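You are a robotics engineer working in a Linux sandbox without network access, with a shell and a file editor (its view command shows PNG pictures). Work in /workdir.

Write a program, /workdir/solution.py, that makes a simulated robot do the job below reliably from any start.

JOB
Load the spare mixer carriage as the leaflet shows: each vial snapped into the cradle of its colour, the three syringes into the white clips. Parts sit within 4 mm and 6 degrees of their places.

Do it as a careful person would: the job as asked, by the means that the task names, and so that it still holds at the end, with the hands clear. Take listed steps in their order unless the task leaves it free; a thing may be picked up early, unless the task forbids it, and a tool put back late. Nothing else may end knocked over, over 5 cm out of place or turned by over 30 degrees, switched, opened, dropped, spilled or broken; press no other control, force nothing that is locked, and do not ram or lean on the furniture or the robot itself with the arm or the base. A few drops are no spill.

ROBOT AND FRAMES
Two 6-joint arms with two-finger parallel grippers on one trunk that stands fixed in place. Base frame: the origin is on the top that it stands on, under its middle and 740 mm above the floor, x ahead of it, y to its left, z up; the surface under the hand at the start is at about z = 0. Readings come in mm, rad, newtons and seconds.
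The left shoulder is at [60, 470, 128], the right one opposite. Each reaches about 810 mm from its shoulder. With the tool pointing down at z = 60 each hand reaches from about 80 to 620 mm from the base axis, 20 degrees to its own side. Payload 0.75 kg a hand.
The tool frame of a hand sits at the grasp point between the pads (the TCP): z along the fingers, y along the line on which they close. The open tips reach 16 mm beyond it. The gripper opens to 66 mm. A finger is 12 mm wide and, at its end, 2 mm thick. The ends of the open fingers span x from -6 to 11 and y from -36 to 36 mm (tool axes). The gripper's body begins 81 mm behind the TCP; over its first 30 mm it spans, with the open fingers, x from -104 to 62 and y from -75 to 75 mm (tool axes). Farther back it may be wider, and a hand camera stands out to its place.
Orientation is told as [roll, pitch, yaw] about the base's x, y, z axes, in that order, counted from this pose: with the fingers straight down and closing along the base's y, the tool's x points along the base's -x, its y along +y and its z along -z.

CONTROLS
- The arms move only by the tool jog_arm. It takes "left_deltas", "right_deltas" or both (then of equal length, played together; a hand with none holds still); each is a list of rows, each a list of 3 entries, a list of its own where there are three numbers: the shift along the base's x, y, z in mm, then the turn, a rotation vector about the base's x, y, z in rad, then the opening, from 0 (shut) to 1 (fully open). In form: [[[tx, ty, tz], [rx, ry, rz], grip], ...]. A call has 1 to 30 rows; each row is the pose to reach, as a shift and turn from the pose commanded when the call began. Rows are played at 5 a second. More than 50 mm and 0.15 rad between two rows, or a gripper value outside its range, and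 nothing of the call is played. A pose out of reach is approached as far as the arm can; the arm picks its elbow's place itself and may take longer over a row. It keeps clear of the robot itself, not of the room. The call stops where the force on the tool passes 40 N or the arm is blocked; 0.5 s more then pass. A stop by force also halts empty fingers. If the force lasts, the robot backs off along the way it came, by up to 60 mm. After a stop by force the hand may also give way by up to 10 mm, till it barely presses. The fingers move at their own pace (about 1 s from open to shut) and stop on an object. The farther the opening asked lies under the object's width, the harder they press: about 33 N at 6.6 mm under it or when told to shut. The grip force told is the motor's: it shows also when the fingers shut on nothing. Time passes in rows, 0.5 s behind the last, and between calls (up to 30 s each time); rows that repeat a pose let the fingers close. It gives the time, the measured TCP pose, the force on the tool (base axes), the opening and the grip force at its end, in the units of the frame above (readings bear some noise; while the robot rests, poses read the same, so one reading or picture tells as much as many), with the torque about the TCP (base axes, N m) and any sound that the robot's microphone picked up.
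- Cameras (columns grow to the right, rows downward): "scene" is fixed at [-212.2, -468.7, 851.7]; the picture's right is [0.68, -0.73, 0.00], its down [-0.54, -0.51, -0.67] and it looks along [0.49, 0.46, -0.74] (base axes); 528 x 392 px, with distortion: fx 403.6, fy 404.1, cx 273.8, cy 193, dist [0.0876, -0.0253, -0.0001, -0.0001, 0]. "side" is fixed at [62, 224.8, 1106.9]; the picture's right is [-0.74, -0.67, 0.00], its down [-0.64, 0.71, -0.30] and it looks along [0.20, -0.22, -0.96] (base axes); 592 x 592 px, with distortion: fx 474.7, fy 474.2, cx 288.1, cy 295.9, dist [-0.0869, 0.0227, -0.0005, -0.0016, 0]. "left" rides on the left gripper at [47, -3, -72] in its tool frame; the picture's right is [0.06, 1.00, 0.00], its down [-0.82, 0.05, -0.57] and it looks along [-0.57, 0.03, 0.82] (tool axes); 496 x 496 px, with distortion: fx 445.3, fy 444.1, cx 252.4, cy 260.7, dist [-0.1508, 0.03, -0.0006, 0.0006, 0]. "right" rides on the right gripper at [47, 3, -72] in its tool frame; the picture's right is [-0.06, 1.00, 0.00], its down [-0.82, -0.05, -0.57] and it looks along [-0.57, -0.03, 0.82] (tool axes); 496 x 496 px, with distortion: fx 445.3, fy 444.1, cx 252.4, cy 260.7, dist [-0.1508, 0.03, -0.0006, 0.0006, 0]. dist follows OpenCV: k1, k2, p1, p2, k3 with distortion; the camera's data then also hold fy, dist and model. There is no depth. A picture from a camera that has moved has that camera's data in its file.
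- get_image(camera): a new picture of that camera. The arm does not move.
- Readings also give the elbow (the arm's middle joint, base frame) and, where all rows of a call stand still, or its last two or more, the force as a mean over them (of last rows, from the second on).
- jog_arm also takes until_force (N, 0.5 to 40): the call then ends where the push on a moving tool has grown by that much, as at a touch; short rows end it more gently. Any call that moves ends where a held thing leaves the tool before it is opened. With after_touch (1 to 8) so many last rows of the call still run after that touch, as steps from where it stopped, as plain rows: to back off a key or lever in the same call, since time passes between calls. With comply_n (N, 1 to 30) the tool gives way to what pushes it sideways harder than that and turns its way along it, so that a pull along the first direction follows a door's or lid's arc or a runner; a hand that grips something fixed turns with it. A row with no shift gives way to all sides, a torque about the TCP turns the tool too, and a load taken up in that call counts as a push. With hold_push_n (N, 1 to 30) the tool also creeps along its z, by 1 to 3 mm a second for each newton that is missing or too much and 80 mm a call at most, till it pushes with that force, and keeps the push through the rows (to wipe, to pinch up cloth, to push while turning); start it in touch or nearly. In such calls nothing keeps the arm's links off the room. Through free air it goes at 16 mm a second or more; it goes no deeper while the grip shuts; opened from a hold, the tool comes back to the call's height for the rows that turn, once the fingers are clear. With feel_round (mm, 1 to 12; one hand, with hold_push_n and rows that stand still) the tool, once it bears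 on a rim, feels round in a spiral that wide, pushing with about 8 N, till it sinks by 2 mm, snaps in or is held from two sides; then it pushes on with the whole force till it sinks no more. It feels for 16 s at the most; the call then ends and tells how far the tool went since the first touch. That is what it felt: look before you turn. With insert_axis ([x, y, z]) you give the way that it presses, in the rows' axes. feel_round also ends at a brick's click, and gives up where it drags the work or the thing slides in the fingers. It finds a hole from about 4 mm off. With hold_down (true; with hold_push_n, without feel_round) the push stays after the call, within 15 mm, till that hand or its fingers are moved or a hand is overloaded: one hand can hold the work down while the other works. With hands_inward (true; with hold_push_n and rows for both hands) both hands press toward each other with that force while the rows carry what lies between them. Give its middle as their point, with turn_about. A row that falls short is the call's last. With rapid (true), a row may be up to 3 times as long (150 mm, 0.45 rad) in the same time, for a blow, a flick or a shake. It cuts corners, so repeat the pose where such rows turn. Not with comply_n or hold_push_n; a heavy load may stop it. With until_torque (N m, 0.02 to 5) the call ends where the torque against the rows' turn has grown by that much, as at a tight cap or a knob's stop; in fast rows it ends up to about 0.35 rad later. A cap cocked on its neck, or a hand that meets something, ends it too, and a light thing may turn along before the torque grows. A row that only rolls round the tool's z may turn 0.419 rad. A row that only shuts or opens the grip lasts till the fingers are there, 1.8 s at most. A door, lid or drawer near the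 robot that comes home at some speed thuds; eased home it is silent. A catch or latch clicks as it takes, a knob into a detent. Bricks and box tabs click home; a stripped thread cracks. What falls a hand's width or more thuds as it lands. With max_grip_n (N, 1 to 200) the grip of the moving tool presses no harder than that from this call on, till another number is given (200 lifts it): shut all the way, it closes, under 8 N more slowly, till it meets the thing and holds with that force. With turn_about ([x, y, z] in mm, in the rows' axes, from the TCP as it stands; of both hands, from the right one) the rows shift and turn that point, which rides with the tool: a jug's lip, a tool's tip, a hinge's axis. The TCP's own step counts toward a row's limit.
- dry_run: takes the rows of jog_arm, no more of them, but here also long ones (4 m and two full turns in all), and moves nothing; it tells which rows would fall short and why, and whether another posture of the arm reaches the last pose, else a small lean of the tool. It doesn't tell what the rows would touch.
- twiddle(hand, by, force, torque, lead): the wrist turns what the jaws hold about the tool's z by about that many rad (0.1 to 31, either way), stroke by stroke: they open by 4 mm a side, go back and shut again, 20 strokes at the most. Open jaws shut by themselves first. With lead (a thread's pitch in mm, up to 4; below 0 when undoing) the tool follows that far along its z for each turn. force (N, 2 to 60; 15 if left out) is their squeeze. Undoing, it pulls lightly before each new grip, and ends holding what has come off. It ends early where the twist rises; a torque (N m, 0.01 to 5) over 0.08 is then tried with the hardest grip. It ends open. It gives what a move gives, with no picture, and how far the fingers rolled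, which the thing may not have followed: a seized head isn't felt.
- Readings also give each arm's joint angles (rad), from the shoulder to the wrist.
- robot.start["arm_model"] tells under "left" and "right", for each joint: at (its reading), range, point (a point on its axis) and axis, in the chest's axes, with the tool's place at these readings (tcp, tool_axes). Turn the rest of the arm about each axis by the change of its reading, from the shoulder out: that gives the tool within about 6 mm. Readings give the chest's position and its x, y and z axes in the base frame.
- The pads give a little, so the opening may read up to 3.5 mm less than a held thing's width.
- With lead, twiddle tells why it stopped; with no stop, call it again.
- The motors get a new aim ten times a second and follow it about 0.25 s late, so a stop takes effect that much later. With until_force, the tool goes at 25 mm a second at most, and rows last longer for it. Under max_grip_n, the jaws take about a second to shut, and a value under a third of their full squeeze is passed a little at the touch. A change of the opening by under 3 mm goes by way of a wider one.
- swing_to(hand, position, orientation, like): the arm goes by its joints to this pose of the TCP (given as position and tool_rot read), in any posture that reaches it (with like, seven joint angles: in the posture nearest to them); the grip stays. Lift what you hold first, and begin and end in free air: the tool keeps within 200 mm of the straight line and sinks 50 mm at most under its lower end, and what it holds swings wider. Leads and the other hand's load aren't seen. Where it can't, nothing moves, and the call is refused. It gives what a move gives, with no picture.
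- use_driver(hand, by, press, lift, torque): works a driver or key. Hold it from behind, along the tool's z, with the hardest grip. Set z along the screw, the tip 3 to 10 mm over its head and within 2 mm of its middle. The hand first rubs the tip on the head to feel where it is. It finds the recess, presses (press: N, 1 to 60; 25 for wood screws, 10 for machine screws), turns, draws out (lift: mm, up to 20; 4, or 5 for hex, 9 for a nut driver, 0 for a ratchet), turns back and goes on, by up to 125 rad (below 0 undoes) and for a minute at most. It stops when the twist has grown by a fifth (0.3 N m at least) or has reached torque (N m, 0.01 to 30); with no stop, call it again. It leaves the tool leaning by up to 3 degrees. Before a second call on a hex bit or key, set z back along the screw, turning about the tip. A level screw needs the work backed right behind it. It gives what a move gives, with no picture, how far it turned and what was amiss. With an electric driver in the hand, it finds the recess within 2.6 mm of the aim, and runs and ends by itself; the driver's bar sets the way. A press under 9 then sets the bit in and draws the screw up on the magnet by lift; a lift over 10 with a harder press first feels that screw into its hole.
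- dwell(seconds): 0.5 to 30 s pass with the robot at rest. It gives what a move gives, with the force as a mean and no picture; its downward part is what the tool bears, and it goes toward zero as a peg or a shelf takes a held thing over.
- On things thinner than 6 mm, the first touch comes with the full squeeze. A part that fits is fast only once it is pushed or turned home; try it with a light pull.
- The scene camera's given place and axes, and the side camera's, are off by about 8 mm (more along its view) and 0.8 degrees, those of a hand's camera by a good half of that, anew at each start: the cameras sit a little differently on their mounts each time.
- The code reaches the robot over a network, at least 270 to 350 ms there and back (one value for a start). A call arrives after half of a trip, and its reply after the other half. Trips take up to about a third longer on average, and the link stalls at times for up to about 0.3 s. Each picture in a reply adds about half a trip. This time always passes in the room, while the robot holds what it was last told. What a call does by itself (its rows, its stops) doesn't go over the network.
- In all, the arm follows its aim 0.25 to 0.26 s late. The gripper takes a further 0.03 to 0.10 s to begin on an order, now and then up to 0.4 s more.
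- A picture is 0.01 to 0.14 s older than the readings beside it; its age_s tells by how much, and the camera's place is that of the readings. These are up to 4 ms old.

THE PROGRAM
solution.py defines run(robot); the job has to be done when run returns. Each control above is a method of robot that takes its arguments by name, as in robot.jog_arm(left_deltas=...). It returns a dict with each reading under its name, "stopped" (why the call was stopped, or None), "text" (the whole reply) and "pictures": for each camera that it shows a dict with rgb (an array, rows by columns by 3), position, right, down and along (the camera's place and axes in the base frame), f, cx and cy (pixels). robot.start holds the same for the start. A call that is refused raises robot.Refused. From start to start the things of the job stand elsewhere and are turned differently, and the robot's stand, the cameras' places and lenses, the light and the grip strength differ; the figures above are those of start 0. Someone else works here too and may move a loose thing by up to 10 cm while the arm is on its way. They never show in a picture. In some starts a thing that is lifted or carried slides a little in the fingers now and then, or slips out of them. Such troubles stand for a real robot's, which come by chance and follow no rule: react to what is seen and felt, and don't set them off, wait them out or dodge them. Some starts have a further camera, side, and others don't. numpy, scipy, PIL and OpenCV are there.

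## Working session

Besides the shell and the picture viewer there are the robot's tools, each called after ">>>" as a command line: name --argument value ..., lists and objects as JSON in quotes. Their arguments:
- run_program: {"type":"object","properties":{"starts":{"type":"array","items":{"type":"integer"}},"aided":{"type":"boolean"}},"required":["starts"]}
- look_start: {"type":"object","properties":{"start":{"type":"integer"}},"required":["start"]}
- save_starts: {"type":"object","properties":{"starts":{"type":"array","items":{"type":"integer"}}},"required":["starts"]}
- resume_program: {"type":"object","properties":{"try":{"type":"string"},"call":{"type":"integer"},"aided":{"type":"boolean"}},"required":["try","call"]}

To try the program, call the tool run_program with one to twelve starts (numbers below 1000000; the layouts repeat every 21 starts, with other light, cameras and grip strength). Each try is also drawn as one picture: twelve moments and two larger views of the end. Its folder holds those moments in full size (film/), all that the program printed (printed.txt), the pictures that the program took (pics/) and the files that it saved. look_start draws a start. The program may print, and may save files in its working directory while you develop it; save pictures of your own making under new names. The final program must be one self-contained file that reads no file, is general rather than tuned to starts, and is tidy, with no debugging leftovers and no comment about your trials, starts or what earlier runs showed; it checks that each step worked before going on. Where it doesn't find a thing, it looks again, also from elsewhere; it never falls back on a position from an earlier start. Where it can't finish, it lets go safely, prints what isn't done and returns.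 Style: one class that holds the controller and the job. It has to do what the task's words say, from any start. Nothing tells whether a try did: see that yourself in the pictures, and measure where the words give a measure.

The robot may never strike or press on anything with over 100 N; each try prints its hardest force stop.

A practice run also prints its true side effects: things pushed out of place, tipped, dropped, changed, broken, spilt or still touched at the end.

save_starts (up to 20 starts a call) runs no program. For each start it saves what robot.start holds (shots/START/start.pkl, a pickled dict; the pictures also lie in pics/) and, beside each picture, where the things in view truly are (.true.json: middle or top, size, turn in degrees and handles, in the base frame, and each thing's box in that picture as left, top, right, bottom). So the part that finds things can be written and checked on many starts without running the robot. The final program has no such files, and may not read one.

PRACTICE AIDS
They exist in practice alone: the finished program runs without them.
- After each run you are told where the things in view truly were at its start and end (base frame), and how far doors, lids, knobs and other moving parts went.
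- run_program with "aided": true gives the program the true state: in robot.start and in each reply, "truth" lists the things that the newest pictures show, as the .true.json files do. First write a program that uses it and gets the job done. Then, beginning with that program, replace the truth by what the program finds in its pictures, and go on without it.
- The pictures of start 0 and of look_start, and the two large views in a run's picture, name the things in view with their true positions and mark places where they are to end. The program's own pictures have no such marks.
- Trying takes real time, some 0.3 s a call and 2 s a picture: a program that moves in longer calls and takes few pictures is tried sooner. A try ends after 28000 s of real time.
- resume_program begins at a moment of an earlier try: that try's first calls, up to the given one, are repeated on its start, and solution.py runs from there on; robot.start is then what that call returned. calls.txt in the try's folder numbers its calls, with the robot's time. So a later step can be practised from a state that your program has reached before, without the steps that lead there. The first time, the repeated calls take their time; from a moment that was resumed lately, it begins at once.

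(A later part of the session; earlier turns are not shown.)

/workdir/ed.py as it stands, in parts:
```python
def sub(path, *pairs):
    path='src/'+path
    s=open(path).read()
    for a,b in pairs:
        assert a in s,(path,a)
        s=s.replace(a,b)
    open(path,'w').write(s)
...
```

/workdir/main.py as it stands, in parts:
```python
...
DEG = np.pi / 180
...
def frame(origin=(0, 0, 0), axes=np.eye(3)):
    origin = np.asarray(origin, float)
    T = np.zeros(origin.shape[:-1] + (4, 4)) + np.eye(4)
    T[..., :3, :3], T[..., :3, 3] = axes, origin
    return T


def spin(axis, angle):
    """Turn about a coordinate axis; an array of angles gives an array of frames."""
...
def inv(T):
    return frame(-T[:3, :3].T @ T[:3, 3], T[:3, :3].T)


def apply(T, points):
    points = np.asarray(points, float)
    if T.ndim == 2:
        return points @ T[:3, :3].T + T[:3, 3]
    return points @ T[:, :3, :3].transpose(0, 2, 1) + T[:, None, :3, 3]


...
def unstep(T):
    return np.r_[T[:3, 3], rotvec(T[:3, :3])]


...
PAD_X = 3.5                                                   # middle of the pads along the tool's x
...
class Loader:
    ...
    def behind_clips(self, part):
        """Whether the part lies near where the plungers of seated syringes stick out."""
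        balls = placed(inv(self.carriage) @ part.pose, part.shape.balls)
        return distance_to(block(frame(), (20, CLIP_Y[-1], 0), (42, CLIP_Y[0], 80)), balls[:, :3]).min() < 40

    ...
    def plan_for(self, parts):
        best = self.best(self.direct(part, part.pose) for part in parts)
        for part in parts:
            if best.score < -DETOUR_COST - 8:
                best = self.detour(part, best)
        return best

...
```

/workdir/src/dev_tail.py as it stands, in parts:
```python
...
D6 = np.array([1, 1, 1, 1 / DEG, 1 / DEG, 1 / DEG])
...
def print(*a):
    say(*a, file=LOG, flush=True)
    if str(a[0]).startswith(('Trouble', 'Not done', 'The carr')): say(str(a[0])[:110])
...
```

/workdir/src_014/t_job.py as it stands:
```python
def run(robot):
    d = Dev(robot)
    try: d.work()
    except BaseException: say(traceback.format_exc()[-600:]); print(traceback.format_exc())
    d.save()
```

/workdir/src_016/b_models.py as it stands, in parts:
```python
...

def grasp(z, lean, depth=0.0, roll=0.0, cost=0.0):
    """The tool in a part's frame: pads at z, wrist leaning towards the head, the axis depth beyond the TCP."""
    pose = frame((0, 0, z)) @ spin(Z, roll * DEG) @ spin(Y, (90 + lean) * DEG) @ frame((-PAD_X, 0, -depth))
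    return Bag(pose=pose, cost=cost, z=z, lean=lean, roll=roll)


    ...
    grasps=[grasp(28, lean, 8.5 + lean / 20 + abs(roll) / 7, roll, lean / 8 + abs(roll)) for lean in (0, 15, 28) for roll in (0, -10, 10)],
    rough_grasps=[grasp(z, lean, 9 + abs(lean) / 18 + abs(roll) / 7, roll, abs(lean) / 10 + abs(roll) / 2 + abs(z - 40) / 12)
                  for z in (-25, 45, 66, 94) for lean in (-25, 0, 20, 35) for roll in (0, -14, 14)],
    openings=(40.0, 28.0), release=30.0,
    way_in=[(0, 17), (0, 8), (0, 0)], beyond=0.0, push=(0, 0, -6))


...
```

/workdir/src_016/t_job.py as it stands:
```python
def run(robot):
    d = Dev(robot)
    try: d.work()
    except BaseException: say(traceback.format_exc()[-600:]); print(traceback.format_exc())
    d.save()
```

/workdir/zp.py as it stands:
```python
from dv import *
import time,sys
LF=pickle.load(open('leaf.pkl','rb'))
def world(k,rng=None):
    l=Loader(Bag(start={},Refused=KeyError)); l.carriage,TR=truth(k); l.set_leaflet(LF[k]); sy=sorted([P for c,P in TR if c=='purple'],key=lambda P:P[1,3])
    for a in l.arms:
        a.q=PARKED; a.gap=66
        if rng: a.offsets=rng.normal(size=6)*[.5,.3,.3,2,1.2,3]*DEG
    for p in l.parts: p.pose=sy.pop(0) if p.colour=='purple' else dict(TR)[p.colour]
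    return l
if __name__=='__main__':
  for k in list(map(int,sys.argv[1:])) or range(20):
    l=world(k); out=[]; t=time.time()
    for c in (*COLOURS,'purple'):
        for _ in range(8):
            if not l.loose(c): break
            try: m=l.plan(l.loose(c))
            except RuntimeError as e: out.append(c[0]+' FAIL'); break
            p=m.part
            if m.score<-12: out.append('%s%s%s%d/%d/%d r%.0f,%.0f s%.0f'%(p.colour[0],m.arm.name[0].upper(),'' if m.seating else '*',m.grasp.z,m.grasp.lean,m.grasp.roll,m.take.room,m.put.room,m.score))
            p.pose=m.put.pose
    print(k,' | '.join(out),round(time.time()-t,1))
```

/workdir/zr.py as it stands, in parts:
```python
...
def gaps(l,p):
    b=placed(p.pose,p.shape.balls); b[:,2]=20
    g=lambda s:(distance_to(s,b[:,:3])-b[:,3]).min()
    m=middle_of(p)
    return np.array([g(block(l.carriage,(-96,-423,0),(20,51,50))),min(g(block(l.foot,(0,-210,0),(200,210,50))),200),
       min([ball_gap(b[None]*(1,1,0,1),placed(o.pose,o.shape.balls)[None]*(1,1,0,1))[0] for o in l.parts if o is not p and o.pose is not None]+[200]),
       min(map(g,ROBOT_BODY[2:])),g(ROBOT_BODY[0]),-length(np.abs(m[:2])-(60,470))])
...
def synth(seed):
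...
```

```bash
cd /workdir; cat > z16.py <<'E'
from zr import *
for seed in map(int,sys.argv[1:]):
    l=synth(seed); C=inv(l.carriage); print(seed,l.carriage[:2,3],unstep(C@l.foot)*D6)
    for p in l.parts[:4]: p.pose=l.carriage@p.seats[0]
    for p in l.parts[4:]:
        print('  ends',apply(C@p.pose,(0,0,101))[:2].round(),apply(C@p.pose,(0,0,-44))[:2].round(),l.behind_clips(p),gaps(l,p).round(),l.plan_for([p]).score)
for k,l in enumerate(W):
    C=inv(l.carriage)
    for p in l.parts[4:]:
        if gaps(l,p)[0]<12: print(k,l.carriage[:2,3],apply(C@p.pose,(0,0,101))[:2].round(),apply(C@p.pose,(0,0,-44))[:2].round(),gaps(l,p).round())
E
python3 z16.py 104 134
```

```text
104 [416. 233.] [ 193.75 -190.      0.      0.      0.      2.5 ]
  ends [ -52. -600.] [  93. -595.] False [ 159.  200.   32.  199.  455. -395.] -3.505530921601442
  ends [  -3. -369.] [ 104. -272.] True [ -29.   88.   56.  364.  371. -561.] -inf
  ends [  56. -524.] [ 186. -587.] False [ 101.  160.   32.  326.  493. -502.] -8.333890779501715
134 [416. 133.] [ 118.75 -160.      0.      0.      0.      3.75]
  ends [ -45. -667.] [ 100. -661.] False [ 226.  200.   37.  196.  587. -392.] -6.198246445827444
  ends [-213. -600.] [ -70. -625.] False [ 179.  200.   37.   21.  446. -218.] -9.016870481922599
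  ends [ -59. -329.] [  64. -253.] True [ -29.   56.    8.  282.  343. -478.] -inf
1 [366.  83.] [-171. -449.] [ -27. -447.] [   8.  200.   69.   47.  351. -235.]
4 [416. 133.] [-214. -399.] [ -70. -404.] [ -29.  200.   82.  124.  270. -297.]
7 [366. 183.] [-175. -480.] [ -35. -442.] [  11.  200.   37.   94.  288. -281.]
8 [266. 183.] [-222. -430.] [ -98. -355.] [  -3.  157.  196.   99.  161. -267.]
11 [416. 183.] [-138. -460.] [   4. -432.] [   1.  178.   40.  168.  329. -359.]
13 [316. 233.] [-165. -467.] [ -23. -442.] [  10.  138.   58.  128.  214. -299.]
14 [416. 233.] [   7. -392.] [ 123. -305.] [ -18.   71.   90.  356.  388. -554.]
15 [416. 133.] [-187. -496.] [ -53. -439.] [   9.  194.   55.   78.  364. -275.]
15 [416. 133.] [  10. -441.] [ 154. -419.] [   8.   42.   55.  278.  464. -474.]
17 [416. 233.] [-216. -352.] [ -87. -417.] [ -14.  200.   83.  248.  172. -379.]
```

```bash
cd /workdir; cat > e1.py <<'E'
from ed import *
sub('b_models.py',
('''def grasp(z, lean, depth=0.0, roll=0.0, cost=0.0):
    """The tool in a part's frame: pads at z, wrist leaning towards the head, the axis depth beyond the TCP."""
    pose = frame((0, 0, z)) @ spin(Z, roll * DEG) @ spin(Y, (90 + lean) * DEG) @ frame((-PAD_X, 0, -depth))
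    return Bag(pose=pose, cost=cost, z=z, lean=lean, roll=roll)
''','''def grasp(z, lean, depth=0.0, roll=0.0, cost=0.0, turn=0.0):
    """The tool in a part's frame: pads at z, wrist leaning towards the head, the axis depth beyond the TCP."""
    axes = spin(Z, roll * DEG) @ spin(Y, (90 + lean) * DEG) @ spin(Z, turn * DEG)
    return Bag(pose=frame((0, 0, z)) @ axes @ frame((-PAD_X, 0, -depth)), cost=cost, z=z, lean=lean, roll=roll + turn)
'''),
('''abs(z - 40) / 12)
                  for z in (-25, 45, 66, 94) for lean in (-25, 0, 20, 35) for roll in (0, -14, 14)],
''','''abs(z - 40) / 12)
                  for z in (-25, 45, 66, 94) for lean in (-25, 0, 20, 35) for roll in (0, -14, 14)]
    + [grasp(z, lean, 9 + lean / 18 + abs(roll) / 7, roll, 20 + abs(roll) / 2, turn=180)
       for z in (-25, 20) for lean in (0, 20, 35) for roll in (0, -14, 14)],
'''))
E
python3 e1.py; ./mk.sh t_job.py; export OMP_NUM_THREADS=1 OPENBLAS_NUM_THREADS=1; for s in 29 42 55 77 91 96 98 104 134 139; do python3 zr.py $s $((s+1)); done
```

```text
29 9 pR*-25/0/0 r7,37 s-39 3
42 9 pR*-25/0/0 r13,17 s-37 9
55 10 pR*-25/0/0 r14,51 s-41 4
77 8 pR*-25/-25/0 r19,30 s-47 3
91 8 pR*94/20/0 r8,23 s-39 2
96 11 pR*-25/0/-14 r6,27 s-56 8
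98 8 pR*94/20/0 r5,23 s-47 5
104 8 pR*-25/20/166 r11,61 s-58 2
134 4 p FAIL [ 447. -531.] [ 226.  200.   37.  196.  587. -392.] 1
139 8 pR*94/20/0 r11,52 s-42 2
```

```bash
cd /workdir; wc -l main.py; awk 'length>120' main.py | wc -l;  awk 'length>130' main.py | wc -l; python3 -m pyflakes main.py; python3 -m pycodestyle --version; python3 -m black --version; grep -n '.\{121,\}' src/[a-f]_*.py | cut -c5-
```

```text
1597 main.py
74
19
a_geo.py:116:FOREARM_BALLS = np.array([(0, 0, z, r) for z, r in ((0, 55), (60, 38), (110, 36), (160, 38), (205, 40), (250, 42))], float)
a_geo.py:117:UPPER_ARM_BALLS = np.array([(0, 0, z, r) for z, r in ((0, 65), (70, 45), (130, 36), (180, 36), (230, 40), (290, 55))], float)
a_geo.py:194:              *(rod(frame((60, y, 0)), radius, -50, top) for y in (470, -470) for radius, top in ((118, 45), (106, 85)))]
b_models.py:41:    walls += [(-80, y0, 50, -77.2, y1, 83) for y0, y1 in ((13, 36), (-64, -13), (-141, -90), (-218, -167), (-267, -244))]
b_models.py:47:            edges += strand([(x, y - 21.9, 79.9), (x, y - 21.9, 57.9), (x, y + 21.9, 57.9), (x, y + 21.9, 79.9)], colour)
b_models.py:85:             for z in np.linspace(min(a + .6 * r, (a + b) / 2), max(b - .6 * r, (a + b) / 2), int((b - a) / (r + 3)) + 1)]
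b_models.py:108:    rough_grasps=[grasp(24, 90), grasp(18, 70), grasp(12, 55)] + [grasp(59, lean, 4, cost=6) for lean in (0, 25, 45, 65, 90)]
b_models.py:122:    grasps=[grasp(28, lean, 8.5 + lean / 20 + abs(roll) / 7, roll, lean / 8 + abs(roll)) for lean in (0, 15, 28) for roll in (0, -10, 10)],
b_models.py:123:    rough_grasps=[grasp(z, lean, 9 + abs(lean) / 18 + abs(roll) / 7, roll, abs(lean) / 10 + abs(roll) / 2 + abs(z - 40) / 12)
b_models.py:152:        groups.append((np.c_[out * radius[:, None], z][real], unit(np.c_[out * slope[:, None], z * 0 + 1])[real], names[real]))
c_vision.py:4:PAINTS = {"green": (135, 35, .3), "yellow": (45, 15, .5), "red": (0, 17, .42), "blue": (217, 18, .42), "purple": (270, 24, .28)}
c_vision.py:24:                               * np.clip((saturation - least) / .12 + .5, 0, 1) * np.clip((saturation * value - 10) / 8, 0, 1))
c_vision.py:57:    values = cv2.remap(image, pixels.reshape(len(pixels), -1, 2), None, cv2.INTER_LINEAR, borderMode=cv2.BORDER_REPLICATE)
c_vision.py:117:    moves = np.stack([((project(view, apply(T, points + .01 * e)) - pixels) * normals).sum(1) / .01 for e in np.eye(3)], 1)
c_vision.py:126:    return *edge_offsets(view, pixels, normals, colours, reach), edge_jacobian(view, T, points, normals), slack, colours != ""
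c_vision.py:130:    """Pull a model's pose T onto the pictures' edges. The fit tells what share of all edges, and of the painted ones, agree."""
c_vision.py:155:        grey = cv2.GaussianBlur(paint_map(view, colour), (0, 0), .8) * 40 if colour else np.log(view.rgb.mean(2) + 60) * 173
c_vision.py:183:            axis, score = unit(apply(T, points.mean(0)) - view.eye), shift_scores(view, pixels, normals, colours, radius)
d_find.py:11:    tags = [(colour, at_height(view, pixel, TAG[1])) for colour in COLOURS for pixel, area in blobs(view, colour) if area > 100]
d_find.py:44:    for contour in cv2.findContours(np.uint8(paint_map(view, "pale")) * bare.free, cv2.RETR_LIST, cv2.CHAIN_APPROX_NONE)[0]:
d_find.py:67:    fits = [best_fit(locate(view, T, spread((1, 6, 6), (3, .3, .3)), part.edges, 4) for T in guesses) for guesses in groups]
d_find.py:91:            if miss < 6 and -12 < point[2] < 165 and all(sized(view, point, area, part.shape.mark_size) for view, _, area in pair):
d_find.py:97:    """Fit a part that may lie any way with its mark near the point, to pictures from several sides; hints are poses to try."""
d_find.py:100:        ways = [rays(view, pixel)[0] for pixel, area in blobs(view, part.colour) if sized(view, point, area, shape.mark_size)]
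d_find.py:113:    guesses += hints + [fit.pose for view in views for fit in spot_parts(view, part) if length(mark_of(part, fit.pose) - point) < 30]
d_find.py:150:    """Poses in the tool frame into which a part may have slid, or swung by so many degrees, between pads that far apart."""
d_find.py:152:    return [frame((PAD_X, 0, 6)) @ spin(Y, pitch * DEG) @ frame(axes=hold[:3, :3]) @ frame((*(-depth * unit(hold[2, :2])), -z))
d_find.py:162:    u, v = (g.ravel() for g in np.meshgrid(np.r_[-240, -218, np.linspace(-202, 202, 14), 218, 240], [-30, -8, 8, 30, 70, 120, 200, 280]))
e_class.py:7:CLOSE_LOOKS = ([(-190, 220, 0, 55), (-40, 190, -75, 45), (-20, 190, 195, 75), (-120, 190, 180, 85), (-200, 190, 180, 85)],
e_class.py:8:               [(-180, 220, 15, 55), (-330, 190, 0, 55), (-350, 190, 75, 55), (-340, 170, 180, 65), (-260, 190, 180, 85)])
e_class.py:12:DETOUR_COST = 12.0                                            # what a move loses in score by setting the part down on the way
e_class.py:13:CRAMPED = -42.0                                               # under this score, neighbours are moved aside if that helps
e_class.py:30:        self.parts += [Bag(name="syringe", colour="purple", shape=SYRINGE, seats=[along((-2.25, y, 70.7), (-1, 0, 0)) for y in CLIP_Y])
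e_class.py:86:            rows = [[(T[:3, 3] - arm.aim[:3, 3]).tolist(), rotvec(T[:3, :3] @ arm.aim[:3, :3].T).tolist(), arm.opening / FULL_GAP]
e_class.py:106:        turn = np.maximum(np.linalg.norm(np.diff(tools[:, :3, :3], axis=0), axis=(1, 2)) / 2 ** .5, np.abs(np.diff(fine, axis=0)).max(1))
e_class.py:123:        return self.joints(arm, np.array([frame(start[:3, 3] + t * shift, rot(t * turn) @ start[:3, :3]) for t in shares]))
e_class.py:172:            q = np.vstack([np.linspace(a, b, int(length((b - a) * (3, 3, 3, 1.5, 1.5, 1)) / .1) + 2) for a, b in zip(path, path[1:])])
e_class.py:174:            return (self.room(arm, q, solids, arm.gap, load) - np.minimum(MARGIN, (end_room - 3 + .12 * gone).min(1))).min()
e_class.py:231:            corners = np.r_[finger_corners(shot.gap, s), [(20, s * (shot.gap / 2 + 28), -42), (-20, s * (shot.gap / 2 + 35), -45)]]
e_class.py:240:        cost = 3 * grid[:, 0] + 2 * np.abs(grid[:, 2] - pitch) + .3 * length(q - arm.q) + 3 * np.maximum(.7 - q[:, 4], 0)
e_class.py:268:            shot = self.look(arm, target, distance, np.arctan2(target[1] + 470 * arm.side, target[0] - 60) + aside, pitch)
e_class.py:293:        fit = locate(make_view(self.snap(arm).picture, frame()), prior, carry_over(spread((3, 3, 7), .6), prior), lambda eye: edges, 50, guesses)
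e_class.py:308:        arm.sightings.append((shot.q, view.into @ fit.pose, self.weights(fit, carry_over(spread(.4, .12), inv(tool) @ fit.pose))))
e_class.py:326:                    errors.append(np.einsum("nab,nb->na", weights, np.c_[off[:, :3, 3], rotvec(off[:, :3, :3])]).ravel())
e_class.py:329:        known = [np.r_[arm.offsets, arm.shift, unstep(inv(nominal_mount(arm.side)) @ arm.mount)] / scale for arm in self.arms]
e_class.py:367:        self.carriage = step(np.median([unstep(self.tool(arm, q) @ arm.mount @ T) for arm in self.arms for q, T, _ in arm.sightings], 0))
e_class.py:390:            known += [apply(self.carriage, (x, CRADLE_Y[part.colour] + y, z)) for x, z in (TAG, (18, 72)) for y in (-10, 0, 10)]
f_job.py:10:        return part.pose is not None and min(self.seat_error(part, self.carriage @ seat) for seat in part.seats) < SEATED
f_job.py:15:        free = [seat for seat in self.carriage @ np.array(part.seats) if all(self.seat_error(other, seat) > 10 for other in others)]
f_job.py:23:        return ((balls[:, 2] > 50) & (distance_to(block(frame(), (-96, -423, 0), (20, 51, 160)), balls[:, :3]) < 0)).any()
f_job.py:35:            cov = spread((2.5, shift, shift), (2, 3 if self.on_carriage(part, part.pose) else 1, 3 * part.shape.roll_freedom))
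f_job.py:36:        fit = locate_closely(view, part.pose, cov, part.edges, np.clip(2.5 * shift / pixel_size(view, middle_of(part)), 6, 90))
f_job.py:50:                due = [other for other in due if other.pose is None or not in_sight(view, placed(other.pose, other.shape.balls)[:, :3])[1].all()
f_job.py:61:                and (not part.vain_searches if part.pose is None else any(length(point - middle_of(part)) < radius for point in points))]
f_job.py:79:            leads = [(mark_of(part, fit.pose), [fit.pose]) for fit in spot_parts(view, part) if self.vacant(part, fit.pose)]
f_job.py:80:            for point, hints in leads + [(point, []) for point in mark_points(views, part) if self.unexplained(part, point)]:
f_job.py:119:        return near + [rod(other.pose, *piece) for other in seated for piece in other.shape.rods], self.solids([part] + seated, ())
f_job.py:125:            turns = [(a, 0, 0) for a in range(0, 360, 10)] if upright else [(a, 0, abs(a) * .6) for a in (0, -8, 8, -16, 16, -28, 28)]
f_job.py:129:        tools = pose @ spin(Z, turns[:, 0] * DEG) @ np.array([g.pose for g in grasps])[:, None] @ spin(Z, turns[:, 1] * DEG)
f_job.py:132:        for back, (narrower, opening) in [(0, (0, shape.release))] if aboard else product((2, 0), enumerate(shape.openings)):
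f_job.py:134:            q = self.joints(arm, np.array([tools, frame(away / 2) @ tools, frame(away) @ tools, raised(tools, 55)]), spare=.03)
f_job.py:137:                fits = np.min([self.room(arm, q[0, which, how], near, gap) for gap in (opening, 2 * shape.radius)], 0) > .5
f_job.py:143:            score = np.interp(room, (0, 5, 12, 20, 40), (-60, -20, -8, -3, 0)) - turns[how, 2] - 3 * narrower ** 2 - (not back)
f_job.py:144:            score -= 12 * np.maximum(.7 - q[..., 4].min(0), 0) + 10 * np.maximum(.8 - q[..., 2].min(0), 0) + .7 * np.abs(q[0, :, 3])
f_job.py:150:                    best[g] = Bag(score=score[i], room=room[i], tool=inv(pose) @ tools[g, t], away=away[g, t], opening=opening,
f_job.py:162:        return self.best(Bag(**{**vars(move), "score": move.score + put.score}, put=put, seating=seating) for move, put in zip(moves, puts) if put)
f_job.py:169:        return self.best(self.with_put(self.takes(arm, part, pose, part.shape.grasps), self.seat_for(part), True) for arm in self.arms)
f_job.py:174:        order = np.argsort(length(SPOTS - part.pose[:3, 3]) + length(SPOTS - self.seat_for(part)[:3, 3]) - 6 * free.clip(max=120))
f_job.py:187:        choices = [sorted(self.takes(arm, part, part.pose, grasps), key=lambda move: -move.score)[:6] for arm in self.arms]
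f_job.py:198:        """The next move for one of these like parts: to its seat, to a handier spot, or of a neighbour that is in the way."""
f_job.py:199:        parts = [part for part in parts if self.on_carriage(part, part.pose)] or list(filter(self.behind_clips, parts)) or parts
f_job.py:282:        self.jog(arm, links(arm.side, self.command_for(arm, q + 0 * torque, np.clip(torque[-1] / .4, -1, 1)) + SOFTNESS * torque)[2])
f_job.py:304:        """Take the held part down through its clips. A vial goes in short of the rear wall, so as not to catch on it."""
f_job.py:305:        over, touching, *deeper = [raised(way.pose, height) @ frame((0, 0, short)) for short, height in arm.held.shape.way_in]
python3.13: No module named pyflakes
python3.13: No module named pycodestyle
python3.13: No module named black
```

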